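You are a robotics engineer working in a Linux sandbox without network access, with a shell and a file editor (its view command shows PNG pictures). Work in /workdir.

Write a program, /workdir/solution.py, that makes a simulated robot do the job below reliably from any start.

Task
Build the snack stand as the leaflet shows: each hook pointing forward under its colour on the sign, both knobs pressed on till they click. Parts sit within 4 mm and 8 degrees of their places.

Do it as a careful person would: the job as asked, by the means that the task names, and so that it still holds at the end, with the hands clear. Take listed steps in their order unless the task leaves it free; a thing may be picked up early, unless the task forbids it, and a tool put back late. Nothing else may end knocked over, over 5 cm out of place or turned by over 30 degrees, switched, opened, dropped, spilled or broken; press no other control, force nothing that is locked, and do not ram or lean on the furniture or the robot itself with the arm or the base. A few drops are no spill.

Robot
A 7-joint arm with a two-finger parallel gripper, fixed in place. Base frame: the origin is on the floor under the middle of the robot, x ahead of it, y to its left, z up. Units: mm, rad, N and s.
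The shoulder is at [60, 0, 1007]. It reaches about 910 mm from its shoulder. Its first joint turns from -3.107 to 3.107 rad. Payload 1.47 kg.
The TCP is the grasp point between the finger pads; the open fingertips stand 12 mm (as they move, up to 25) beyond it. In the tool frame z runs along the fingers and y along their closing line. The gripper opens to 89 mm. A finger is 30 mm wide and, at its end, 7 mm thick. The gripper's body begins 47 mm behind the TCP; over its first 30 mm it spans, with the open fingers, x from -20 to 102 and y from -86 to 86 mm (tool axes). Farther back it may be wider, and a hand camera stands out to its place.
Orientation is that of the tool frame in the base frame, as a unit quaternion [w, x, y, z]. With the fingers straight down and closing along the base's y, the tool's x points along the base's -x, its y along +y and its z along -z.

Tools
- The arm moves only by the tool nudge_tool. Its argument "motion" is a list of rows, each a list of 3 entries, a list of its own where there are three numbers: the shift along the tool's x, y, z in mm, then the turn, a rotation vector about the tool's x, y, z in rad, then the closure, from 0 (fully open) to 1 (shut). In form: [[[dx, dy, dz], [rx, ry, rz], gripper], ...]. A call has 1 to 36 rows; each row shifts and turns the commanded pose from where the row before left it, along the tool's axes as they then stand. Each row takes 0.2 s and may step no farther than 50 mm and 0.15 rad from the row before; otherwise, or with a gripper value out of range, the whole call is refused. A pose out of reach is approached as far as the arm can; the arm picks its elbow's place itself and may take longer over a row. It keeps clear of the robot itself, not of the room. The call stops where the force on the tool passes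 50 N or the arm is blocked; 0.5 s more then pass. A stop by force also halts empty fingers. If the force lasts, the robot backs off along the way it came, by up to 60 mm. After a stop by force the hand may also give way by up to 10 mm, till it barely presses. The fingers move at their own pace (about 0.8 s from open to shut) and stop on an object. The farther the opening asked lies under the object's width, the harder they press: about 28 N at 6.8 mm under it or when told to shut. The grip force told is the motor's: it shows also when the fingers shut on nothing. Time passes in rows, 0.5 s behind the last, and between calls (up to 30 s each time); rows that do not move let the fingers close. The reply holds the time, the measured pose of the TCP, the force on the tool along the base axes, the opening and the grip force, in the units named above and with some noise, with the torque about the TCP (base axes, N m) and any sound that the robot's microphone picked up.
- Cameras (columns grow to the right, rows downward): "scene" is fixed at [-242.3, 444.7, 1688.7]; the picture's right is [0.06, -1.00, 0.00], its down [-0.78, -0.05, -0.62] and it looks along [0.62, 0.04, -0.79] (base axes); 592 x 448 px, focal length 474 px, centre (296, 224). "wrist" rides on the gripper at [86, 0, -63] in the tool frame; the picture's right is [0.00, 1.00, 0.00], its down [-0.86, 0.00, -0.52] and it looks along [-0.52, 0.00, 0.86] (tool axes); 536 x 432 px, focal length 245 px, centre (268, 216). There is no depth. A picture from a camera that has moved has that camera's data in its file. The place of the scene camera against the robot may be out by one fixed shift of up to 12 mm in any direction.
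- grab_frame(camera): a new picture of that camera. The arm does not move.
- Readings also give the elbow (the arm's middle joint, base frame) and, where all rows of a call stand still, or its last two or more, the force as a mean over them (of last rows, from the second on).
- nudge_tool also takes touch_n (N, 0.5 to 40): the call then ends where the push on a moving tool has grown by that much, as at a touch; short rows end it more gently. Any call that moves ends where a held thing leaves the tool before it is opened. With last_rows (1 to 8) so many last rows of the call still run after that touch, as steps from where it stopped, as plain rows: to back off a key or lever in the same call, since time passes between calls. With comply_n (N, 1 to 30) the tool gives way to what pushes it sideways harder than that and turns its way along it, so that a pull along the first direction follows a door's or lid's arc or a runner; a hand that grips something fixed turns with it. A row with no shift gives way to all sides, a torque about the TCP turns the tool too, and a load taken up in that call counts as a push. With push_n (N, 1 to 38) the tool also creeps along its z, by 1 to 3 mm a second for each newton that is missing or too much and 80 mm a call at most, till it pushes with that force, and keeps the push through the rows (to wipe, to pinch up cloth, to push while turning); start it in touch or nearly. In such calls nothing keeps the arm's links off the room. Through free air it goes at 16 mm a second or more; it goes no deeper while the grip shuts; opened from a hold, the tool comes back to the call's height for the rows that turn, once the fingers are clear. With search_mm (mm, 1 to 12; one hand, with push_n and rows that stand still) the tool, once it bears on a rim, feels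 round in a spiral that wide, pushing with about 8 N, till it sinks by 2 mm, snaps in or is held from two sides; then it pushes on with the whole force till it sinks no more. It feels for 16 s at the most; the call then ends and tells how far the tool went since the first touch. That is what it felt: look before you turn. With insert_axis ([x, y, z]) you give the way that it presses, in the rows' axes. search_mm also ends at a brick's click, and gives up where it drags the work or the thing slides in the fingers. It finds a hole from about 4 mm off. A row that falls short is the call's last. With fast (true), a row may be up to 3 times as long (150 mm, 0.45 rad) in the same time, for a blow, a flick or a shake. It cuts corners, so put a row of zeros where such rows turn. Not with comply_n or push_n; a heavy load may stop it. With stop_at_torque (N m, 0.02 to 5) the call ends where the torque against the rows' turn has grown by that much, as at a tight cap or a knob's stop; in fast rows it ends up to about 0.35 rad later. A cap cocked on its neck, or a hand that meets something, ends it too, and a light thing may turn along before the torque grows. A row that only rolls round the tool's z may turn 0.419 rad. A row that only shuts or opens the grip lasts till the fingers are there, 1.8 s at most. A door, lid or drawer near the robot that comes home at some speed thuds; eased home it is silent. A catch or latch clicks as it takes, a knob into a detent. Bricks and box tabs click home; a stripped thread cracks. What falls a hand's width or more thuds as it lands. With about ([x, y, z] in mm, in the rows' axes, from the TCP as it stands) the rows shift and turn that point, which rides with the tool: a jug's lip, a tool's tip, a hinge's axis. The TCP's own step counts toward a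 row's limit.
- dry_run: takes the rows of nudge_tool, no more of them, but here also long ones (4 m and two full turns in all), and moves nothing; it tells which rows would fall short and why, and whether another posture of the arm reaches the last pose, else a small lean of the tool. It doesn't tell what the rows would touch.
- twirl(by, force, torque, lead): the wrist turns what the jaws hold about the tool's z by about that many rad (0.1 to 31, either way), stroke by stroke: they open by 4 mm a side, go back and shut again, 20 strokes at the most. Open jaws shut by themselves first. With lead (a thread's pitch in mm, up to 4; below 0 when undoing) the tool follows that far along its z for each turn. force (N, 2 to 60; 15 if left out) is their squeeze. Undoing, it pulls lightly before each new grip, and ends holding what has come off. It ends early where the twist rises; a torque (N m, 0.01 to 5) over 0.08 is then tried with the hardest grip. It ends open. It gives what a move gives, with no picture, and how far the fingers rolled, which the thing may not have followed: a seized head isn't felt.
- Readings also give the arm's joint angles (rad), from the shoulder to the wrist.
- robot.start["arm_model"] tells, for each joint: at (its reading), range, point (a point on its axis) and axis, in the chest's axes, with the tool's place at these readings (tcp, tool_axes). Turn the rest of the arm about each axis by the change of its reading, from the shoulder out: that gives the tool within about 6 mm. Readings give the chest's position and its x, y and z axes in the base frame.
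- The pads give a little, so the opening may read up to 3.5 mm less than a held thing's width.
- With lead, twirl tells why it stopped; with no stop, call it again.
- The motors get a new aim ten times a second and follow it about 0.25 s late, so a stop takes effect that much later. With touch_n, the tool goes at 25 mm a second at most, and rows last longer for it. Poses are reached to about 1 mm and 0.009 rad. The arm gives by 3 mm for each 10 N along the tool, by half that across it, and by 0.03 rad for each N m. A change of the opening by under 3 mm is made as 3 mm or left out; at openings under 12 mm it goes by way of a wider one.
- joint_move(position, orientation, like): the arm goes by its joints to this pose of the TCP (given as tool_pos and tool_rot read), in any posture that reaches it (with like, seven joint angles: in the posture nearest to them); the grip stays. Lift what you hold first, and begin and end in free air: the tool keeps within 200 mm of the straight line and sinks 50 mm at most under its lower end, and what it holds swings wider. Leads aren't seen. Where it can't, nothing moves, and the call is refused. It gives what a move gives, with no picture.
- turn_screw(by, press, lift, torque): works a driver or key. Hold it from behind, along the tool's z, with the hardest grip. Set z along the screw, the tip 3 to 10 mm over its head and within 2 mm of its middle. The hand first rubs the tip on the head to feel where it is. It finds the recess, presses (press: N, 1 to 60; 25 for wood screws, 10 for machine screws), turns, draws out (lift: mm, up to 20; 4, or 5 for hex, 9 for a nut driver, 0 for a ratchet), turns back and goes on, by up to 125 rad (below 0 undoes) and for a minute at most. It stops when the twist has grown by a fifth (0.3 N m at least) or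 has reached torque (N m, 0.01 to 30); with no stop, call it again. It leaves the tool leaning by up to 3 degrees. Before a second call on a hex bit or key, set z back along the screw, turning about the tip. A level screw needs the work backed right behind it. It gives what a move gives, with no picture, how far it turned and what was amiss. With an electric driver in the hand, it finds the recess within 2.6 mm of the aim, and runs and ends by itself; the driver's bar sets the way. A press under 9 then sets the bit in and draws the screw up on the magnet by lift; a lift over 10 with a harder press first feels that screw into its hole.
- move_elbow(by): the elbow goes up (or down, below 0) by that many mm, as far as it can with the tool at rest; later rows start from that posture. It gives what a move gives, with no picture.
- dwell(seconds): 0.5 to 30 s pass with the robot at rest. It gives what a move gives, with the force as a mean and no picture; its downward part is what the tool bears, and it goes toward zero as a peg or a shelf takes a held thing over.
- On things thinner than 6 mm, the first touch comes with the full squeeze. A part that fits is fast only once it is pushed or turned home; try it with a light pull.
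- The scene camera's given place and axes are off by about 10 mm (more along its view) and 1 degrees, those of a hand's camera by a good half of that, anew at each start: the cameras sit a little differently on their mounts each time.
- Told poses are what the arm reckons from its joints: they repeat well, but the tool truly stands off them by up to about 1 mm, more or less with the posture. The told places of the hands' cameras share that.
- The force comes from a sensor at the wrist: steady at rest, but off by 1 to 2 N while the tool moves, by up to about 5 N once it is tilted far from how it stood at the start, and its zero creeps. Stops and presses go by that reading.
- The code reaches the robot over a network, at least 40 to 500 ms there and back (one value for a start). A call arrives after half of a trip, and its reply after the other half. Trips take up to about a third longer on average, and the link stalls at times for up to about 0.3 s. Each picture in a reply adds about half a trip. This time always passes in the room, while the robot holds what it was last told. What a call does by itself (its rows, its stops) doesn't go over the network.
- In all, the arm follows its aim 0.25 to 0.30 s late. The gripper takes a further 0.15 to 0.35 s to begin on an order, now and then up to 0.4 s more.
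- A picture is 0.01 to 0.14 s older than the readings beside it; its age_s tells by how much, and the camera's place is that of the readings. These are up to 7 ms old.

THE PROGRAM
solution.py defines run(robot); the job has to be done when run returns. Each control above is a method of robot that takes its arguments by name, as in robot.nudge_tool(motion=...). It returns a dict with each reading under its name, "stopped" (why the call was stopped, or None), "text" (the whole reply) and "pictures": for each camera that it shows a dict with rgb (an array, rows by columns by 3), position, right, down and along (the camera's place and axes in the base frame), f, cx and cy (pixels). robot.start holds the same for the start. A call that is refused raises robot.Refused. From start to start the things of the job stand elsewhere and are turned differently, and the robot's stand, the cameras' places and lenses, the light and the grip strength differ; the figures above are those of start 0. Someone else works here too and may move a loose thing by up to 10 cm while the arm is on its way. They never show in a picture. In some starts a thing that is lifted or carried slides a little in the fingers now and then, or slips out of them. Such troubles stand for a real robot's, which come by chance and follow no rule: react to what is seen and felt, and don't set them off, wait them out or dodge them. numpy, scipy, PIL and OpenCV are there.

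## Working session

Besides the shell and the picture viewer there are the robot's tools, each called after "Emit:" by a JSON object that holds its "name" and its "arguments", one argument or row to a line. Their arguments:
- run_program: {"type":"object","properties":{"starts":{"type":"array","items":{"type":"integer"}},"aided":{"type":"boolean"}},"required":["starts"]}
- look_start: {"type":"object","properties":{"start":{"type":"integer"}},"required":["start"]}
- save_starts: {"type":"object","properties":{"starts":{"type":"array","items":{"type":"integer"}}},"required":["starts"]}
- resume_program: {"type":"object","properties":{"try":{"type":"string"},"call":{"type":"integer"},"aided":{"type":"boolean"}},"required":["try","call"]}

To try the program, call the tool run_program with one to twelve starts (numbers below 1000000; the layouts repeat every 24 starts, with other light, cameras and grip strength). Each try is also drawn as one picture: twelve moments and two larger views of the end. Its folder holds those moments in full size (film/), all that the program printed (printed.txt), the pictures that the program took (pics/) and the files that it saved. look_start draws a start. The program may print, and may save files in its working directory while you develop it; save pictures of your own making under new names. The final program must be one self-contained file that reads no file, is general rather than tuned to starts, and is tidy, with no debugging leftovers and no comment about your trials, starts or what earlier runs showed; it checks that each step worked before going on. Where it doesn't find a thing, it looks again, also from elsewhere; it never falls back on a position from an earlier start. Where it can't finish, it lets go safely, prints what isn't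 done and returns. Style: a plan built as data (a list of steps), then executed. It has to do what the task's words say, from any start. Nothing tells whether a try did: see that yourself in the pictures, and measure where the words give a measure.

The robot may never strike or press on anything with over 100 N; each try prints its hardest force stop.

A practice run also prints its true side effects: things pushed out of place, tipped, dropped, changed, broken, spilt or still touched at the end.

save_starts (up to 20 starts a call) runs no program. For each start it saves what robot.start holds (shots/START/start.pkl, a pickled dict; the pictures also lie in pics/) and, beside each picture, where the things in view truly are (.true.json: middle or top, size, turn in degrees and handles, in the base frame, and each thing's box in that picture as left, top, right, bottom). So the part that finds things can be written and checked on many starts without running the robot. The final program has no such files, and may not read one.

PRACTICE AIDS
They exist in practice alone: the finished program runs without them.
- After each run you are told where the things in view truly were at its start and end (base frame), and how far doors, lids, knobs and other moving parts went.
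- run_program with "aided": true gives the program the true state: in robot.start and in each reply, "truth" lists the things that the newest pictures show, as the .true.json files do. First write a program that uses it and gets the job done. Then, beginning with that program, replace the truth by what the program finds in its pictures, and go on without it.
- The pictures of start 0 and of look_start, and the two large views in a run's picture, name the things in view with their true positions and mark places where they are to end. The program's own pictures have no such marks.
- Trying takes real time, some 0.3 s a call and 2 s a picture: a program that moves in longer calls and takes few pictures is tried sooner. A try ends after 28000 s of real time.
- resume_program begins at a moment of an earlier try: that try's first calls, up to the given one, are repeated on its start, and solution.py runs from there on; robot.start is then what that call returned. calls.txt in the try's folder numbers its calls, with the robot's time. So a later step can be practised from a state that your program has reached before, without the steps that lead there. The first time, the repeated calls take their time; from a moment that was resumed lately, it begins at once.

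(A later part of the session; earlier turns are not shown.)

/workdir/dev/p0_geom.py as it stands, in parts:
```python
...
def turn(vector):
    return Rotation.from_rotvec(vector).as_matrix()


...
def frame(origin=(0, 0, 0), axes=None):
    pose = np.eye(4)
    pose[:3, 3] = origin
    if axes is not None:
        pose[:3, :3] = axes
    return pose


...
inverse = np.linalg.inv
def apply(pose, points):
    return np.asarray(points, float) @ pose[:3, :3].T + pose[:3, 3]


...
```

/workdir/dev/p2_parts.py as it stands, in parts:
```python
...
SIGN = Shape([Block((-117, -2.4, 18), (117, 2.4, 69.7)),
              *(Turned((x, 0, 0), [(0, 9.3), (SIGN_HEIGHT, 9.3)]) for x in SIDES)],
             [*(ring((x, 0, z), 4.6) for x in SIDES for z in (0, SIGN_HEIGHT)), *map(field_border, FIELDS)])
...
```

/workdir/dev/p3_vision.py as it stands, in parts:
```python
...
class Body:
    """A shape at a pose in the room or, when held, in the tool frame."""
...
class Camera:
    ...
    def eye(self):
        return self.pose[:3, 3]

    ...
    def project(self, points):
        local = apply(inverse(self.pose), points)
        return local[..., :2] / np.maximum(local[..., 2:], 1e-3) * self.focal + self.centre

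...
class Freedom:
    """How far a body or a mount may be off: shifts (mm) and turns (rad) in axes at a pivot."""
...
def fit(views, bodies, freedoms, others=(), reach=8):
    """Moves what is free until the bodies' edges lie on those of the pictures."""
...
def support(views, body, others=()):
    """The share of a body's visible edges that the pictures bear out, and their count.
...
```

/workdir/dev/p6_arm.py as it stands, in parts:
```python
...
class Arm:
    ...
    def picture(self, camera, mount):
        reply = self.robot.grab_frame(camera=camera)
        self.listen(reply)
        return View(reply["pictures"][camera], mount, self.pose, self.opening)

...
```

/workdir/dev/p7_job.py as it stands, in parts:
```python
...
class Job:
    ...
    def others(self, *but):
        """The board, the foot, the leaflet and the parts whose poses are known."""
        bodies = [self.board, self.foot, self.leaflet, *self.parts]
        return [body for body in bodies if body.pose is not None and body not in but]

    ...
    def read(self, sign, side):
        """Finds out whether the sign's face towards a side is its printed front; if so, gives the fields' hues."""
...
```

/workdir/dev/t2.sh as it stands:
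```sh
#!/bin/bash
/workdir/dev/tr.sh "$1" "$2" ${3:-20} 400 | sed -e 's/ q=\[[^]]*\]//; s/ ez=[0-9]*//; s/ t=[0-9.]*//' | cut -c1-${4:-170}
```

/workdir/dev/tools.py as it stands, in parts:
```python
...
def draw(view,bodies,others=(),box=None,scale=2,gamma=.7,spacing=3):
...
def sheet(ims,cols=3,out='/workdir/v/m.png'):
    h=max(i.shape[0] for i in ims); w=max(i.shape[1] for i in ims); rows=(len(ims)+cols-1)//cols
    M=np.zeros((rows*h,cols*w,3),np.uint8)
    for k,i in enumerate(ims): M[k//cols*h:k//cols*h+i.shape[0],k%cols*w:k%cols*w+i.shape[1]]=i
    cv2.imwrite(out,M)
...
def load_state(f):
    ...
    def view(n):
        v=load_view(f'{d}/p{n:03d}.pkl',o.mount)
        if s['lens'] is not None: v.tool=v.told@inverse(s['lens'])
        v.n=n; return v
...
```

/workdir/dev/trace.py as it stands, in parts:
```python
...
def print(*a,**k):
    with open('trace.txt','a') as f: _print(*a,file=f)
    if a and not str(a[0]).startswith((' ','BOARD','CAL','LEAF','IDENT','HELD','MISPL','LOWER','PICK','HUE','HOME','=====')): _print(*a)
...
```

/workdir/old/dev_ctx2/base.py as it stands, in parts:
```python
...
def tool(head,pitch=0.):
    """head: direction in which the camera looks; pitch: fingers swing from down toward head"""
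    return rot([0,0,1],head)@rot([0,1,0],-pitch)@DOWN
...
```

View /workdir/runs/031_start51/film.png

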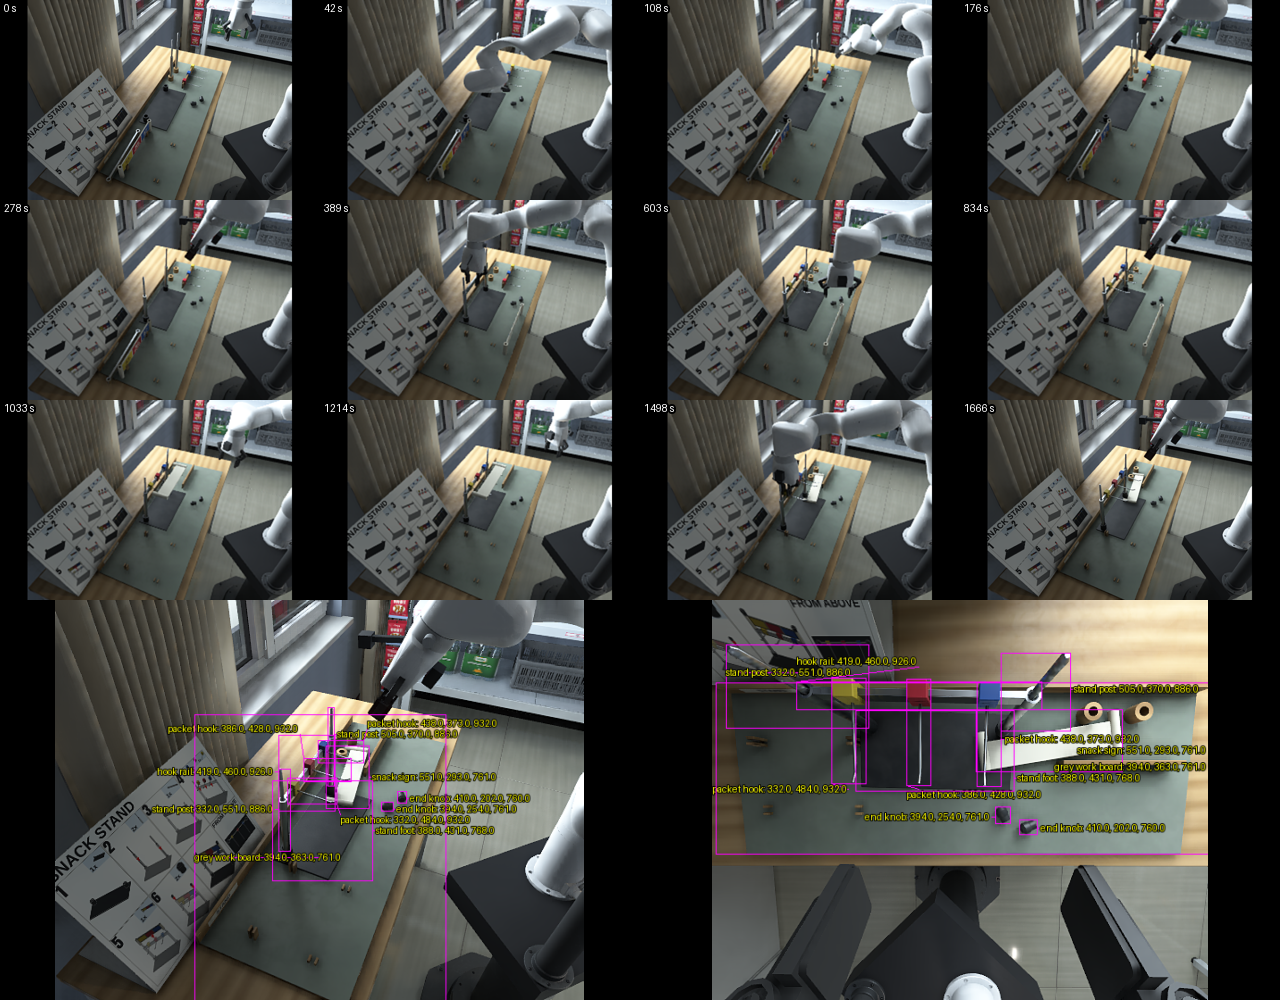

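```bash
cd /workdir/dev; sed -n 755,892p ../runs/031_start51/trace.txt | grep -v "refit\|picture" | sed -e 's/ M=\[[^]]*\]//' -e "s/{'touch_n': \([0-9.]*\)}/T\1/" -e 's/, /,/g' -e 's/  */ /g' -e 's/ q=\[[^]]*\]//; s/ ez=[0-9]*//; s/ t=[0-9.]*//' | cut -c1-200
```

```text
===== fit the sign call 329 cpu 67
 #330 nudge13 p=[271.5,322.7,946.6] F=[0.0,0.5,0.0] o=88.7/0.0
 #332 joint0 p=[271.4,322.9,946.6] F=[0.3,-0.1,-0.1] o=88.7/0.0
 #333 nudge21 p=[232.4,389.4,946.4] F=[-0.2,0.5,-0.2] o=88.7/0.1
IDENT sign True [-100.4,-130.1,-0.3] [0,0,-3140] [0.64,0.6] | est-true [0.9,1.6,-0.2] true [-101.0,-132.0,35.0] yaw 135.0 tilt 0
 #335 nudge14 p=[79.6,251.4,1000.9] F=[0.4,0.3,0.2] o=88.7/0.1 out of reach,approached as far as the arm can: row 9 (row 9: the arm would meet the robot's body; short by 5.0 mm and 0.017 rad)
 #336 joint0 p=[80.1,251.7,1000.9] F=[0.1,0.1,-0.1] o=88.7/0.1
 #337 joint0 p=[80.1,251.7,1000.7] F=[0.2,0.5,-0.2] o=88.7/0.0
 #338 nudge6 p=[79.5,250.7,1000.7] F=[0.1,0.1,0.0] o=88.7/0.1 out of reach,approached as far as the arm can: row 1 (row 1: the arm would meet the robot's body; short by 20.0 mm and 0.07 rad)
HOME twist 0.4
 #339 nudge11 p=[351.3,321.8,1109.4] F=[0.2,0.4,-0.1] o=88.7/0.1
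 #340 joint0 p=[351.7,322.2,1109.2] F=[0.2,0.1,0.1] o=88.7/0.1
 #341 nudge14 p=[62.4,199.3,1050.4] F=[0.4,0.5,0.1] o=88.7/0.0 out of reach,approached as far as the arm can: row 12 (row 12: the arm would meet the robot's body; short by 24.0 mm and 0.035 rad)
 #342 joint0 p=[62.6,199.4,1050.7] F=[0.2,0.1,0.2] o=88.7/0.1
 #343 joint0 p=[62.7,199.8,1050.8] F=[0.6,0.2,-0.1] o=88.7/0.1
 #344 joint0 p=[62.9,199.4,1050.5] F=[0.1,0.1,0.4] o=88.7/0.1
 #345 nudge8 p=[63.1,203.8,1045.2] F=[0.2,-0.1,0.1] o=88.7/0.1 out of reach,approached as far as the arm can: row 1 (row 1: the arm would meet the robot's body; short by 20.0 mm and 0.052 rad)
 #346 nudge7 p=[63.1,203.8,1045.2] F=[0.1,0.1,0.0] o=88.7/0.1 out of reach,approached as far as the arm can: row 1 (row 1: the arm would meet the robot's body; short by 29.0 mm and 0.07 rad)
HOME twist 0.7
 #347 nudge11 p=[350.9,324.0,1108.6] F=[-0.5,0.4,0.0] o=88.7/0.1
 #348 joint0 p=[351.1,322.6,1108.8] F=[0.5,-0.1,-0.2] o=88.7/0.1
 #349 nudge13 p=[68.9,320.6,882.6] F=[0.2,-0.1,0.0] o=88.7/0.2 out of reach,approached as far as the arm can: row 13 (row 13: the arm would meet the robot's body; short by 9.0 mm and 0.017 rad)
 #350 nudge3 p=[97.5,325.9,923.4] F=[0.0,0.5,0.0] o=88.7/0.1
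 tint [0. 0.04]
 tint [0.01 0.04]
 tint [-0.01 0.03]
HUES read [] [-100.4,-130.1,-0.3] [0,0,-3140]
PICK sign cost 0.3 (45,0,50) spot [0.0,0.0,8.0] tilt 0.00 -> 0.00 goal [-0.0,100.0,187.5] [0,0,0]
 #352 nudge1 p=[97.5,325.8,923.3] F=[0.1,0.1,-0.4] o=33.1/0.0
 #353 nudge24 p=[198.6,374.5,851.6] F=[-0.2,0.3,-0.5] o=33.1/0.0
 #355 nudge1 p=[197.8,376.1,850.8] F=[0.1,0.3,-0.2] o=33.1/0.1
 #356 nudge12 T4 p=[197.8,375.9,806.5] F=[0.3,-0.1,0.0] o=33.1/0.1
 #357 nudge1 p=[197.9,375.7,806.5] F=[-0.2,-0.2,0.4] o=4.1/25.6
 #358 nudge11 T12 p=[197.4,376.2,857.8] F=[0.1,-0.3,-1.2] o=4.1/25.6
 #359 joint0 p=[197.7,375.8,857.7] F=[-0.2,-0.2,-0.5] o=4.1/25.5
 #360 joint0 p=[198.0,375.5,857.2] F=[-0.1,-0.1,-1.0] o=4.1/26.0
 #361 joint0 p=[197.6,375.5,857.2] F=[0.0,-0.2,-0.7] o=4.1/25.7
 #362 nudge11 p=[418.7,326.5,1090.5] F=[0.1,0.0,-0.8] o=4.1/26.1
 #363 joint0 p=[418.6,326.5,1090.3] F=[0.0,0.1,-0.9] o=4.1/25.9
 #364 joint0 p=[418.6,326.5,1090.3] F=[0.1,0.2,-0.6] o=4.1/26.4
 #365 joint0 p=[418.6,326.5,1090.3] F=[0.0,0.2,-0.7] o=4.1/25.5
 #366 nudge32 p=[418.8,327.0,1090.5] F=[0.2,0.2,-0.4] o=4.1/25.9
 #367 joint0 p=[419.2,326.5,1089.5] F=[-0.3,-0.1,-0.8] o=4.1/25.8
 #368 nudge2 p=[460.6,368.4,1091.4] F=[0.0,0.1,-0.8] o=4.1/25.8
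HELD sign off 30.9 vs grip [-0.7 0.58 -8.24] [ -0.24 -112.09 -5.51] 0.75/62 | est-true [-2.1,0.4,13.6] true [-0.0,50.0,320.0] yaw -45.0 tilt 0
 #370 nudge6 T5 p=[496.3,403.0,1082.9] F=[-0.4,-0.6,-1.2] o=4.1/26.0
HELD sign off 5.0 vs grip [-0.68 -1.09 -8.38] [ -6.06 -113.94 13.41] 0.77/69 | est-true [-3.2,2.6,13.5] true [3.0,99.0,306.0] yaw -45.0 tilt 7
 #372 nudge1 T5 p=[495.8,401.8,1082.3] F=[0.0,0.2,-0.9] o=4.1/26.0
HELD sign off 5.2 vs grip [-0.69 0.56 -8.55] [ 1.34 -115.75 -6.47] 0.74/65 | est-true [-3.4,-0.3,13.4] true [4.0,99.0,306.0] yaw -45.0 tilt 7
 #374 nudge1 T5 p=[496.3,402.6,1082.0] F=[0.0,-0.4,-1.0] o=4.1/25.5
HELD sign off 0.8 vs grip [-0.69 0.55 -8.76] [ 1.8 -118.57 -6.62] 0.77/68 | est-true [-3.0,-0.0,14.1] true [3.0,99.0,305.0] yaw -45.0 tilt 7
MISPLACED [[0.2,-0.9],[0.2,-0.7]]
 #376 nudge3 T4 p=[495.9,402.3,1071.8] F=[0.0,-1.3,-0.7] o=4.1/25.6
 #377 nudge10 T4 p=[495.9,402.2,1056.2] F=[1.0,-1.1,-0.1] o=4.1/25.9
 #378 nudge13 T4 p=[496.5,401.6,1048.9] F=[0.7,-0.8,-1.4] o=4.1/25.8 stopped in row 4: TOUCH
LOWERED left 62.9 of 86 [1.1,99.3,250.4] [5,-8,0]
 #379 nudge5 p=[495.5,402.0,1081.7] F=[-0.1,0.0,-0.5] o=4.1/25.4
 #380 nudge1 T5 p=[496.4,403.0,1081.8] F=[0.0,-0.1,-1.5] o=4.1/25.5
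HELD sign off 0.6 vs grip [-0.71 0.63 -8.93] [ -0.23 -119.78 -6.1 ] 0.76/66 | est-true [-3.1,0.7,14.6] true [3.0,99.0,305.0] yaw -45.0 tilt 7
MISPLACED [[0.2,-0.9],[0.2,-0.7]]
 #382 nudge3 T4 p=[496.7,403.2,1071.5] F=[0.1,-0.2,-1.0] o=4.1/25.7
 #383 nudge11 T4 p=[496.6,403.2,1054.3] F=[0.9,-1.3,-0.7] o=4.1/25.8
 #384 nudge13 T4 p=[496.8,403.0,1048.6] F=[0.8,-1.4,0.0] o=4.1/25.5 stopped in row 4: TOUCH
LOWERED left 63.4 of 86 [0.3,100.4,250.9] [0,-4,2]
 #385 nudge5 p=[496.2,403.2,1080.8] F=[-0.1,-0.2,-1.2] o=4.1/25.7
 #386 nudge1 T5 p=[496.4,403.3,1081.7] F=[0.1,-0.1,-1.4] o=4.1/26.1
HELD sign off 0.2 vs grip [-0.78 0.6 -9.11] [ -0.42 -119.6 -5.78] 0.75/65 | est-true [-4.0,0.4,14.8] true [4.0,100.0,304.0] yaw -45.0 tilt 7
MISPLACED [[0.2,-1.5],[0.2,-0.7]]
 #388 nudge3 T4 p=[495.5,400.7,1071.7] F=[-0.3,0.1,-0.9] o=4.1/25.7
 #389 nudge1 T6 p=[494.6,400.9,1071.3] F=[0.2,0.3,-0.9] o=4.1/25.7
 #390 nudge10 T4 p=[495.0,400.4,1055.2] F=[-0.1,-0.1,-1.2] o=4.1/25.6
 #391 nudge13 T4 p=[494.9,400.4,1021.4] F=[-0.2,-2.1,-1.2] o=4.1/25.6 stopped in row 9: TOUCH
LOWERED left 35.9 of 86 [0.5,97.2,223.4] [-2,0,1]
 #392 nudge8 p=[494.7,401.1,1081.9] F=[-0.1,-0.2,-1.3] o=4.1/25.5
 #393 nudge1 T5 p=[496.8,402.5,1081.7] F=[0.1,0.0,-0.9] o=4.1/25.3
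HELD sign off 0.8 vs grip [-0.72 0.58 -9.28] [ -0.43 -122.84 -6.35] 0.74/65 | est-true [-3.3,0.2,14.5] true [4.0,100.0,305.0] yaw -45.0 tilt 7
MISPLACED [[0.1,-1.3],[0.1,-0.7]]
 #395 nudge3 T4 p=[496.3,401.5,1071.0] F=[0.3,0.1,-0.8] o=4.1/26.3
 #396 nudge1 T6 p=[496.4,401.2,1071.2] F=[0.2,0.1,-0.8] o=4.1/25.9
 #397 nudge11 T4 p=[496.9,400.9,1056.5] F=[0.2,0.2,-1.0] o=4.1/25.8
 #398 nudge13 T4 p=[496.7,401.1,1048.6] F=[0.1,0.0,-0.3] o=4.1/25.4 stopped in row 4: TOUCH
LOWERED left 63.4 of 86 [1.4,99.0,250.9] [4,-2,10]
 #399 nudge5 p=[496.8,401.2,1080.9] F=[0.2,-0.1,-1.0] o=4.1/25.9
 #400 nudge1 T5 p=[496.3,402.5,1080.8] F=[-0.2,0.2,-0.6] o=4.1/25.9
HELD sign off 0.3 vs grip [-0.84 0.63 -9.5 ] [ 0.2 -122.11 -6.15] 0.75/66 | est-true [-3.7,0.9,15.3] true [4.0,99.0,303.0] yaw -45.0 tilt 8
MISPLACED [[0.2,-0.9],[0.2,-0.7]]
 #402 nudge3 T4 p=[495.6,402.7,1071.7] F=[0.6,-0.3,-1.2] o=4.1/26.2
 #403 nudge1 T6 p=[494.9,403.2,1071.6] F=[0.6,-0.4,-0.7] o=4.1/25.8
 #404 nudge1 T6 p=[494.7,402.9,1070.7] F=[0.2,-0.3,-1.0] o=4.1/25.6
 #405 nudge1 T6 p=[495.2,403.1,1071.9] F=[0.0,0.1,-1.1] o=4.1/25.8
 #406 nudge11 T4 p=[495.5,402.9,1055.3] F=[0.6,-1.4,-0.9] o=4.1/25.3
 #407 nudge13 T4 p=[496.1,402.3,1048.4] F=[0.5,-1.1,-0.9] o=4.1/25.3 stopped in row 4: TOUCH
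LOWERED left 63.1 of 86 [-0.0,99.4,250.6] [3,-3,1]
 #408 nudge5 p=[494.9,403.7,1081.0] F=[0.0,-0.2,-1.1] o=4.1/25.6
 #409 nudge1 T5 p=[496.2,403.1,1081.6] F=[0.0,-0.1,-0.9] o=4.1/26.0
HELD sign off 0.5 vs grip [-0.86 0.61 -9.68] [ -0.47 -123.49 -5.76] 0.75/63 | est-true [-3.5,0.6,15.1] true [3.0,99.0,304.0] yaw -45.0 tilt 8
MISPLACED [[0.2,-0.9],[0.2,-0.7]]
 #411 nudge3 T4 p=[497.9,403.8,1070.8] F=[0.2,-0.2,-0.8] o=4.1/25.7
 #412 nudge10 T4 p=[498.5,403.8,1054.2] F=[0.2,-0.9,-1.0] o=4.1/25.7
 #413 nudge13 T4 p=[499.2,403.6,1048.2] F=[0.1,-0.6,0.3] o=4.1/25.7 stopped in row 4: TOUCH
LOWERED left 63.0 of 86 [1.2,102.6,250.5] [2,-5,3]
 #414 nudge5 p=[498.3,403.5,1080.8] F=[0.1,-0.1,-0.8] o=4.1/25.3
 #415 nudge1 T5 p=[495.4,402.8,1081.1] F=[0.5,-0.5,-1.2] o=4.1/25.4
HELD sign off 0.3 vs grip [-0.9 0.6 -9.83] [ -0.38 -124.24 -5.8 ] 0.74/64 | est-true [-3.9,-0.3,15.2] true [3.0,99.0,304.0] yaw -45.0 tilt 7
MISPLACED [[0.2,-0.8],[0.2,-0.7]]
 #417 nudge3 T4 p=[493.8,400.2,1071.3] F=[-0.1,-0.4,-1.1] o=4.1/26.1
 #418 nudge11 T4 p=[494.0,400.2,1053.9] F=[0.7,-0.1,-0.5] o=4.1/25.2
 #419 nudge13 T4 p=[494.0,399.7,1015.9] F=[0.0,-0.5,-0.7] o=4.1/26.0 stopped in row 10: TOUCH
LOWERED left 31.2 of 86 [0.0,95.8,218.7] [-2,4,2]
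 #420 nudge9 p=[493.6,400.6,1081.3] F=[0.1,-0.4,-0.9] o=4.1/25.3
fit the sign: the sign does not go in
 #421 nudge11 T5 p=[419.0,324.7,1081.5] F=[0.0,0.3,-0.8] o=4.1/25.9
 #422 nudge32 p=[418.8,325.2,1081.7] F=[0.0,0.0,-1.2] o=4.1/26.2
 #423 nudge11 p=[197.1,376.0,845.5] F=[-0.3,-0.6,-1.1] o=4.1/25.7
HELD sign off 2.4 vs grip [-0.46 0.78 -9.88] [ 2.71 -135.99 -7.77] 0.80/82 | est-true [5.4,1.2,14.9] true [-105.0,-131.0,69.0] yaw 135.0 tilt 7
 #425 nudge4 T5 p=[195.6,377.0,824.8] F=[0.0,0.5,-0.9] o=4.1/25.8 stopped in row 4: TOUCH
 #426 nudge1 p=[197.4,375.4,839.6] F=[0.2,-0.1,-1.2] o=4.1/25.7
check the hooks: the hand met something on its way
 #427 nudge36 T4 p=[197.5,376.2,816.0] F=[-0.4,0.0,-1.0] o=4.1/26.1 stopped in row 7: TOUCH
 #428 nudge1 p=[197.6,376.4,816.1] F=[-0.4,-0.1,-0.3] o=32.8/0.2
 #429 nudge4 p=[201.6,371.3,860.4] F=[0.0,0.0,-0.4] o=32.8/0.1
```

```bash
cd /workdir/dev; cat t_held.py | head -40; cat vstate.py; cat env.py; ls ../runs/031_start51 | grep -E "^s3[5-7]"
```

```text
exec(open('/workdir/dev/env.py').read())
import re
NAMES={'post':'stand post','rail':'hook rail','hook':'packet hook','sign':'snack sign','knob':'end knob'}
def cases(pat):
    for d in sorted(glob.glob(f'/workdir/runs/{pat}')):
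        n=0;k=0
        for l in open(d+'/trace.txt'):
            m=re.match(r'  #(\d+) ',l)
            if m: n=int(m[1])
            m=re.match(r'PICK (\w+) cost \S+ (\(.*?\))',l)
            if m: point=eval(m[2]); k=0
            m=re.match(r'HELD (\w+) off ([\d.]+) vs grip \[(.*?)\] \[(.*?)\]',l)
            if m:
                k+=1
                if k>2 or n>560: continue
                S=load_state(f'{d}/s{n:03d}_held.pkl'); p=[p for p in S.parts if p.held][0]; v=S.view(n)
                slid=frame(np.array(m[3].split(),float),turn(np.array(m[4].split(),float)/1000))
                T=[t['centre'] for t in v.truth if t['name']==NAMES[m[1]]]
                if not T: continue
                c=min(T,key=lambda c:norm(apply(v.tool,p.middle)-c))
                yield d.split('/')[-1],n,m[1],S,v,p,inverse(slid)@p.pose,point,np.array(c)
def one(v,p,O,taken,point,shifts,turns,reach):
    t=Body(p.shape,taken,True); fit([v],[t],[Freedom(t,shifts,turns,point,np.eye(3))],O,reach); return t,support([v],t,O)[0]
if __name__=='__main__':
    from collections import defaultdict
    R=defaultdict(lambda:defaultdict(list))
    for d,n,kind,S,v,p,taken,point,c in cases('019_start*'):
        O=S.others(p); st=min(.04,1/p.shape.radius)
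        def err(pose): return S.board.pose[:3,:3].T@(apply(v.tool@pose,p.shape.middle)-c)
        R[kind]['taken'].append((d,err(taken),0)); R[kind]['run'].append((d,err(p.pose),0))
        for name,a in dict(old=((1,.6,.7),(st,1/45,st),8),tight=((.5,.3,.15),(st/3,.008,st/3),8),tighter=((.3,.2,.06),(st/6,.004,st/6),8),wide=((7,.3,5),(st/3,.15,st/3),26)).items():
            t,s=one(v,p,O,taken,point,*a); R[kind][name].append((d,err(t.pose),s))
    pickle.dump({k:dict(v) for k,v in R.items()},open('/tmp/R.pkl','wb'))
    for kind in R:
        for name,x in R[kind].items():
            E=np.array([e for _,e,_ in x]); s=np.array([s for *_,s in x])
            print(f'{kind} {name:8s} n={len(E)} mean',E.mean(0),'std',E.std(0),'max',np.abs(E).max(0),'support %.2f min %.2f'%(s.mean(),s.min()))
        for ref in ('tight','tighter'): print('   wide gain over',ref,np.sort([w[2]-t[2] for w,t in zip(R[kind]['wide'],R[kind][ref])])[-6:])
exec(open('/workdir/dev/env.py').read())
ims=[]
for f in sys.argv[2:]:
    s=load_state(glob.glob(f'/workdir/runs/{f}*.pkl')[0]); k=int(sys.argv[1]); p=s.parts[k]
    for n in s.raw['views'][k][-2:]:
        v=s.view(n); ims.append(label(draw(v,[p],s.others(p),scale=1),f'{f} {n}'))
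sheet(ims,3)
for f in sorted(__import__('glob').glob('/workdir/dev/p[0-9]_*.py'))+['/workdir/dev/tools.py']: exec(compile(open(f).read(),f,'exec'))
s369_held.pkl
s371_held.pkl
s373_held.pkl
s375_held.pkl
```

```bash
cd /workdir/dev; cat tools.py | cut -c1-260; cat > /tmp/a.py <<'E'
exec(open('/workdir/dev/env.py').read())
S=load_state('/workdir/runs/031_start51/s369_held.pkl'); p=[p for p in S.parts if p.held][0]; v=S.view(369)
slid=frame([-0.7,0.58,-8.24],turn(np.array([-0.24,-112.09,-5.51])/1000)); taken=inverse(slid)@p.pose
t=Body(SIGN,taken,True)
print(support([v],p,S.others(p)),support([v],t,S.others(p)))
print([ (x['name'],x['centre'],x['tilt']) for x in v.truth if 'sign' in x['name']], apply(v.tool@taken,SIGN.middle))
ims=[draw(v,[],[],scale=1),draw(v,[p],S.others(p),scale=1),draw(v,[t],S.others(p),scale=1)]
ims=[cv2.resize(i[20:400,200:340],None,fx=2.6,fy=2.6,interpolation=cv2.INTER_CUBIC) for i in ims]
sheet(ims,3)
E
OMP_NUM_THREADS=1 python3 /tmp/a.py
```

```text
import pickle,json,sys,glob,time
np.set_printoptions(suppress=True,precision=2,linewidth=170)
def pose_of(r):
    w,x,y,z=r['tool_rot']; return frame(r['tool_pos'],Rotation.from_quat([x,y,z,w]).as_matrix())
def load_start(n): return pickle.load(open(f'/workdir/shots/{n}/start.pkl','rb'))
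def load_view(f,mount,cam='wrist',smount=None):
    o=pickle.load(open(f,'rb'))
    if cam not in o['pictures']: cam='scene'; mount=smount or Mount()
    cp=lambda p:frame(p['position'],Rotation.from_matrix(np.array([p['right'],p['down'],p['along']]).T).as_matrix())
    if 'tool' in o: T=o['tool']
    else:
        s0=load_start(int(f.split('_start')[1].split('/')[0]))
        T=cp(o['pictures'][cam])@inverse(cp(s0['pictures']['wrist']))@pose_of(s0)
    v=View(o['pictures'][cam],mount,T,o.get('opening',88.7)); v.truth=o.get('truth'); v.name=f; v.cam=cam; return v
def draw(view,bodies,others=(),box=None,scale=2,gamma=.7,spacing=3):
    im=(255*(np.clip(view.rgb,0,255)/255)**gamma).astype(np.uint8)[:,:,::-1]
    x0,y0,x1,y1=box or (0,0,im.shape[1],im.shape[0])
    im=cv2.copyMakeBorder(im,400,400,400,400,cv2.BORDER_CONSTANT)[y0+400:y1+400,x0+400:x1+400]
    im=cv2.resize(im,None,fx=scale,fy=scale,interpolation=cv2.INTER_CUBIC)
    for b in bodies:
        pts,px,n=view.edges(b,[*bodies,*others],spacing)
        for p in px:
            q=((p-[x0,y0]+.5)*scale-.5)*16
            cv2.circle(im,(int(q[0]),int(q[1])),int(16*(1 if scale>2.5 else .6)),(0,0,255),-1,cv2.LINE_AA,4)
    return im
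def zoom(view,bodies,at,r=40,size=400,others=(),**k):
    c=np.clip(np.round(view.project(np.array([at],float))[0]).astype(int),-100,600)
    return draw(view,bodies,others,(c[0]-r,c[1]-r,c[0]+r,c[1]+r),size/(2*r),**k)
def label(im,t):
    im=np.ascontiguousarray(im); cv2.putText(im,str(t),(3,13),0,.45,(0,255,255),1,cv2.LINE_AA); return im
def sheet(ims,cols=3,out='/workdir/v/m.png'):
    h=max(i.shape[0] for i in ims); w=max(i.shape[1] for i in ims); rows=(len(ims)+cols-1)//cols
    M=np.zeros((rows*h,cols*w,3),np.uint8)
    for k,i in enumerate(ims): M[k//cols*h:k//cols*h+i.shape[0],k%cols*w:k%cols*w+i.shape[1]]=i
    cv2.imwrite(out,M)
def truth_of(start): return json.load(open(f'/workdir/shots/{start%24}/pics/000_scene.true.json'))['things']
def true_board(start):
    T=truth_of(start)
    sg=[t for t in T if t['name']=='snack sign'][0]; yaw=math.radians(sg['yaw']); U=turn(UP*yaw)[:,0]; V=turn(UP*yaw)[:,1]
    O=np.array(sg['centre'],float)+295*U-60*V
    u,v=round(O@U/10)*10,round(O@V/5)*5
    return frame(u*U+v*V+749*UP,turn(UP*yaw))
def rel(B,p):
    d=inverse(B)@p; return d[:3,3].round(1).tolist(),(rotvec(d)*1000).round().astype(int).tolist()
KINDS={k.name:k for k in (POSTS,RAILS,HOOKS,SIGNS,KNOBS)}
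def load_state(f):
    s=pickle.load(open(f,'rb')); d=f.rsplit('/',1)[0]
    class S: pass
    o=S(); o.raw=s; o.mount=Mount(s['mount']); o.board=Body(BOARD,s['board']); o.foot=Body(FOOT,s.get('foot',s['board'])); o.leaflet=Body(LEAFLET,s['leaflet'])
    o.parts=[Body(KINDS[n].shape,p,h) for n,p,h in s['parts']]
    def view(n):
        v=load_view(f'{d}/p{n:03d}.pkl',o.mount)
        if s['lens'] is not None: v.tool=v.told@inverse(s['lens'])
        v.n=n; return v
    o.view=view
    o.others=lambda p=None:[o.board,o.foot,o.leaflet]+[q for q in o.parts if q.pose is not None and q is not p]
    return o
(np.float64(0.7502666788153062), np.float64(62.66275320423661)) (np.float64(0.4457374191233385), np.float64(62.80630913433944))
[('snack sign', [429.0, 400.0, 1069.0], 0)] [ 430.44  400.37 1069.2 ]
```

View /workdir/v/m.png

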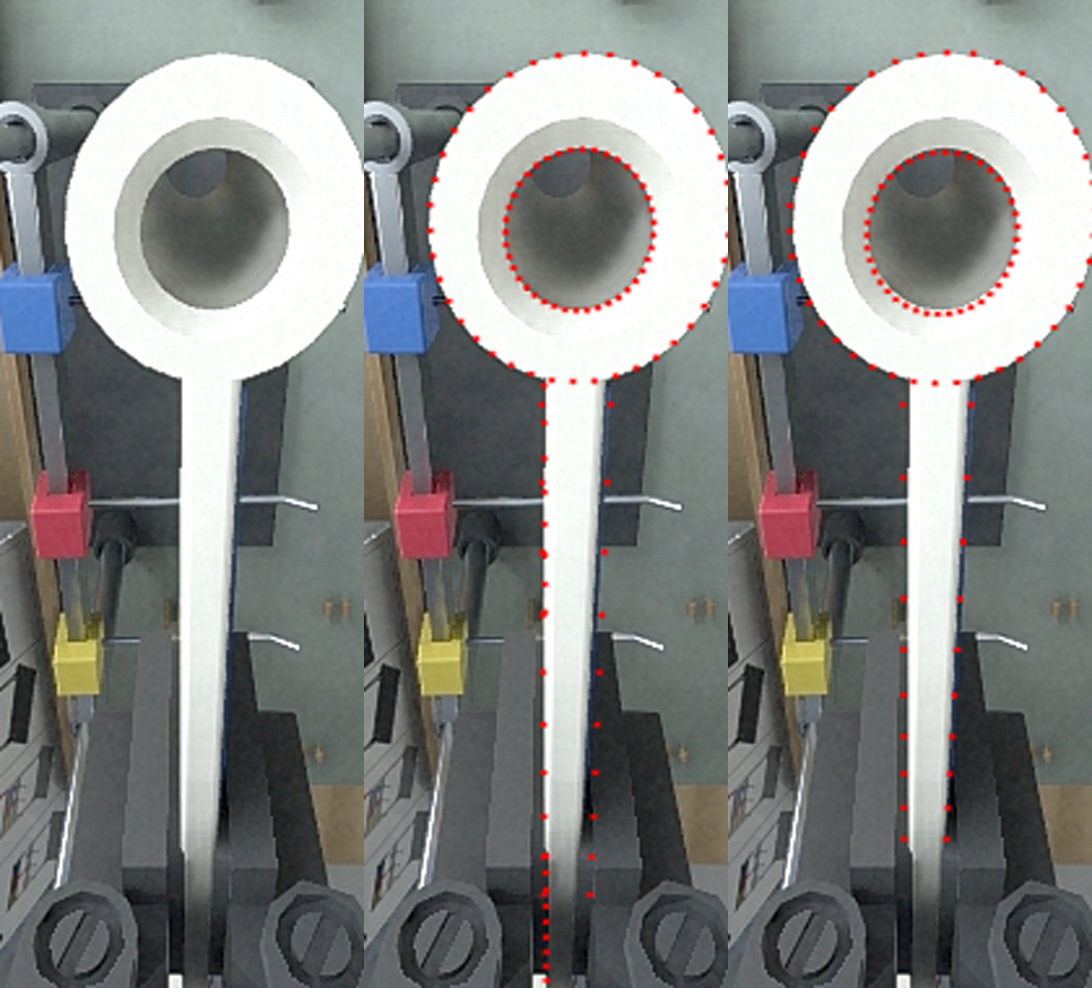

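```bash
cd /workdir/runs; cat > /tmp/b.py <<'E'
import re,glob,numpy as np
from collections import Counter
N=Counter()
for f in sorted(glob.glob('0[23]*/trace.txt')):
    n=0;last=None
    for l in open(f):
        m=re.match(r'  #(\d+) ',l)
        if m: n=int(m[1])
        if l.startswith('PICK'): last=None; N[l.split()[1]]+=1
        m=re.match(r'HELD (\w+) off ([\d.]+) vs grip \[(.*?)\] \[(.*?)\] (\S+) \| est-true (\[.*?\])',l)
        if m:
            e=np.array(eval(m[6])); s=np.array(m[3].split(),float); r=np.array(m[4].split(),float)
            if (np.abs(e).max()>4.5 or np.abs(s).max()>4 or np.abs(r).max()>60) and last is None:
                last=1; print(f[:12],n,m[1],'shift',s.round().tolist(),'rot',r.round().tolist(),m[5],'err',e.tolist())
print(N)
E
python3 /tmp/b.py
```

```text
020_start14/ 194 hook shift [-2.0, 1.0, 1.0] rot [11.0, 70.0, -5.0] 0.56/234 err [0.9, -0.5, 0.1]
020_start14/ 225 hook shift [-1.0, 1.0, 0.0] rot [10.0, 62.0, 1.0] 0.58/227 err [0.8, 0.6, -0.8]
020_start5/t 127 post shift [-1.0, 0.0, -1.0] rot [-8.0, -48.0, -5.0] 0.26/60 err [-1.1, -7.2, -0.8]
020_start8/t 70 post shift [-0.0, 0.0, -1.0] rot [3.0, 5.0, 1.0] 0.63/101 err [-0.2, 1.6, 5.6]
020_start8/t 99 post shift [1.0, -0.0, 0.0] rot [-0.0, -12.0, -0.0] 0.54/115 err [-0.1, 0.3, 4.6]
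022_start13/ 119 post shift [-7.0, -1.0, 2.0] rot [3.0, 166.0, 1.0] 0.36/90 err [-15.5, -2.1, 29.2]
022_start15/ 310 hook shift [-1.0, -1.0, -1.0] rot [5.0, 73.0, 12.0] 0.55/218 err [0.7, 0.7, -0.9]
022_start15/ 345 hook shift [-0.0, -1.0, 4.0] rot [-27.0, 49.0, -17.0] 0.61/234 err [0.2, 1.2, 0.5]
022_start16/ 110 post shift [0.0, -0.0, 0.0] rot [-4.0, 49.0, -1.0] 0.53/97 err [0.4, -2.6, 18.4]
022_start20/ 149 post shift [-1.0, -0.0, -0.0] rot [2.0, 6.0, 7.0] 0.33/59 err [1.8, -14.3, -1.1]
023_start11/ 228 hook shift [-2.0, 0.0, -1.0] rot [9.0, 64.0, -6.0] 0.49/29 err [-1.3, 0.3, -2.6]
023_start13/ 181 hook shift [-2.0, 0.0, -0.0] rot [6.0, 63.0, 8.0] 0.51/32 err [-2.3, 0.2, -2.5]
023_start13/ 210 hook shift [2.0, -0.0, 12.0] rot [-12.0, 8.0, 15.0] 0.47/41 err [-0.9, 0.4, -1.2]
023_start16/ 119 post shift [0.0, -0.0, 9.0] rot [-2.0, -17.0, -1.0] 0.56/46 err [0.9, 0.6, 3.3]
023_start20/ 213 hook shift [-2.0, 2.0, 0.0] rot [6.0, 65.0, 8.0] 0.53/32 err [0.8, -2.4, -0.8]
023_start20/ 236 hook shift [-2.0, 1.0, -0.0] rot [-3.0, 61.0, -0.0] 0.53/41 err [2.4, -1.3, -1.8]
023_start20/ 271 hook shift [-2.0, 2.0, -4.0] rot [6.0, 105.0, 7.0] 0.64/39 err [1.8, -1.9, 0.0]
023_start21/ 84 post shift [-0.0, 0.0, -0.0] rot [0.0, -37.0, 0.0] 0.44/38 err [2.4, -4.6, -0.0]
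023_start21/ 119 post shift [-4.0, 1.0, 7.0] rot [1.0, -3.0, 1.0] 0.64/35 err [0.3, -0.8, -8.2]
023_start21/ 221 post shift [-5.0, 0.0, 5.0] rot [-1.0, 6.0, -0.0] 0.61/35 err [0.7, -1.3, -6.9]
023_start7/t 314 sign shift [-3.0, 0.0, -7.0] rot [-1.0, -87.0, -1.0] 0.70/60 err [4.4, -0.3, 13.1]
024_start21/ 29 hook shift [-3.0, -0.0, 6.0] rot [-8.0, 102.0, -5.0] 0.54/34 err [0.4, 1.4, -0.1]
025_start28/ 355 hook shift [-2.0, 0.0, -1.0] rot [-3.0, 60.0, -6.0] 0.44/33 err [-0.3, -0.0, 0.4]
025_start36/ 657 sign shift [-0.0, -0.0, 16.0] rot [1.0, -0.0, 7.0] 0.77/82 err [-0.2, 0.2, -1.0]
027_start25/ 488 hook shift [-4.0, -1.0, 5.0] rot [12.0, -22.0, -15.0] 0.56/33 err [2.6, 0.9, -5.8]
027_start28/ 289 hook shift [-4.0, -0.0, 5.0] rot [-14.0, -3.0, 20.0] 0.56/47 err [-4.4, -4.2, -1.9]
027_start38/ 73 knob shift [-0.0, -0.0, -3.0] rot [-6.0, 64.0, -1.0] 0.80/83 err [0.6, 0.5, 0.1]
029_start27/ 408 rail shift [-2.0, 0.0, -0.0] rot [0.0, 71.0, -3.0] 0.36/73 err [1.0, -0.1, -0.2]
029_start27/ 536 hook shift [-2.0, -0.0, -1.0] rot [5.0, 66.0, -2.0] 0.43/42 err [1.8, 1.2, -0.9]
029_start28/ 220 hook shift [-1.0, -1.0, -1.0] rot [-13.0, 61.0, -2.0] 0.41/37 err [-1.2, 0.6, -0.1]
029_start28/ 358 hook shift [-9.0, -0.0, 4.0] rot [-6.0, -30.0, 11.0] 0.60/34 err [-1.3, -1.2, -12.3]
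029_start28/ 392 hook shift [-5.0, -0.0, 2.0] rot [3.0, 114.0, 23.0] 0.54/43 err [1.4, 1.1, -1.9]
029_start28/ 418 hook shift [-6.0, -0.0, 1.0] rot [-19.0, 199.0, 17.0] 0.45/43 err [-0.2, 0.9, -0.9]
029_start38/ 225 rail shift [-4.0, 0.0, 8.0] rot [-2.0, -21.0, -1.0] 0.53/63 err [-0.9, 1.0, 7.9]
029_start38/ 427 hook shift [-1.0, -0.0, -1.0] rot [0.0, 62.0, -2.0] 0.46/44 err [0.2, 1.5, -1.0]
029_start38/ 563 sign shift [-3.0, -1.0, 13.0] rot [-3.0, -1.0, 4.0] 0.63/69 err [0.4, 1.6, -2.0]
029_start47/ 336 hook shift [-2.0, 0.0, -1.0] rot [4.0, 61.0, 3.0] 0.50/44 err [2.2, -0.7, -1.8]
029_start47/ 371 hook shift [-4.0, 1.0, 1.0] rot [9.0, 66.0, 26.0] 0.57/39 err [2.5, 0.1, -1.8]
031_start49/ 107 post shift [-21.0, 0.0, 37.0] rot [0.0, -15.0, 0.0] 0.53/34 err [-0.5, -0.4, 3.0]
031_start49/ 178 hook shift [-3.0, 0.0, 8.0] rot [13.0, 41.0, 9.0] 0.55/39 err [-2.7, 0.4, -0.7]
031_start51/ 169 sign shift [-1.0, -1.0, -8.0] rot [-10.0, -99.0, 11.0] 0.75/81 err [-0.8, 2.1, 11.2]
031_start51/ 236 hook shift [-2.0, 1.0, -1.0] rot [18.0, 66.0, -14.0] 0.51/44 err [-0.2, 1.6, -2.7]
031_start51/ 369 sign shift [-1.0, 1.0, -8.0] rot [-0.0, -112.0, -6.0] 0.75/62 err [-2.1, 0.4, 13.6]
031_start51/ 490 sign shift [-1.0, 1.0, -9.0] rot [0.0, -102.0, -6.0] 0.74/64 err [-1.2, 0.4, 12.6]
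031_start52/ 121 post shift [0.0, 0.0, 0.0] rot [-9.0, -66.0, -6.0] 0.34/35 err [0.8, -5.5, -1.8]
031_start55/ 189 hook shift [-1.0, 0.0, 0.0] rot [0.0, 64.0, 15.0] 0.52/37 err [0.1, 0.4, -2.0]
Counter({'hook': 179, 'post': 110, 'knob': 90, 'sign': 55, 'rail': 54})
```

```bash
cd /workdir/dev; cat > /tmp/a.py <<'E'
exec(open('/workdir/dev/env.py').read())
import re
def held(run,n):
    S=load_state(f'/workdir/runs/{run}/s{n:03d}_held.pkl'); p=[p for p in S.parts if p.held][0]; v=S.view(n)
    T=open(f'/workdir/runs/{run}/trace.txt').read(); m=re.search(rf'#{n} picture.*?HELD \w+ off [\d.]+ vs grip \[(.*?)\] \[(.*?)\]',T,re.S)
    slid=frame(np.array(m[1].split(),float),turn(np.array(m[2].split(),float)/1000)); return S,p,v,inverse(slid)@p.pose
ims=[]
for run,n in (('031_start55',189),('031_start51',236)):
    S,p,v,taken=held(run,n); t=Body(p.shape,taken,True)
    fit([v],[t],[Freedom(t,(1,.6,.7),(.02,.033,.02),(0,0,-4),np.eye(3))],S.others(p),8)
    print(support([v],p,S.others(p)),support([v],t,S.others(p)))
    c=v.project(apply(v.tool@taken,[[0,0,-15]]))[0].astype(int); box=(c[0]-70,c[1]-65,c[0]+50,c[1]+55)
    ims+=[draw(v,b,S.others(p),box,scale=3.4) for b in ([],[p],[t])]
sheet(ims,3)
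E
OMP_NUM_THREADS=1 python3 /tmp/a.py
```

```text
(np.float64(0.5187520587563395), np.float64(37.86651548278054)) (np.float64(0.5266718947852491), np.float64(37.99452565126018))
(np.float64(0.5070214477856824), np.float64(44.08257208892803)) (np.float64(0.5068609447214644), np.float64(44.08723929672023))
```

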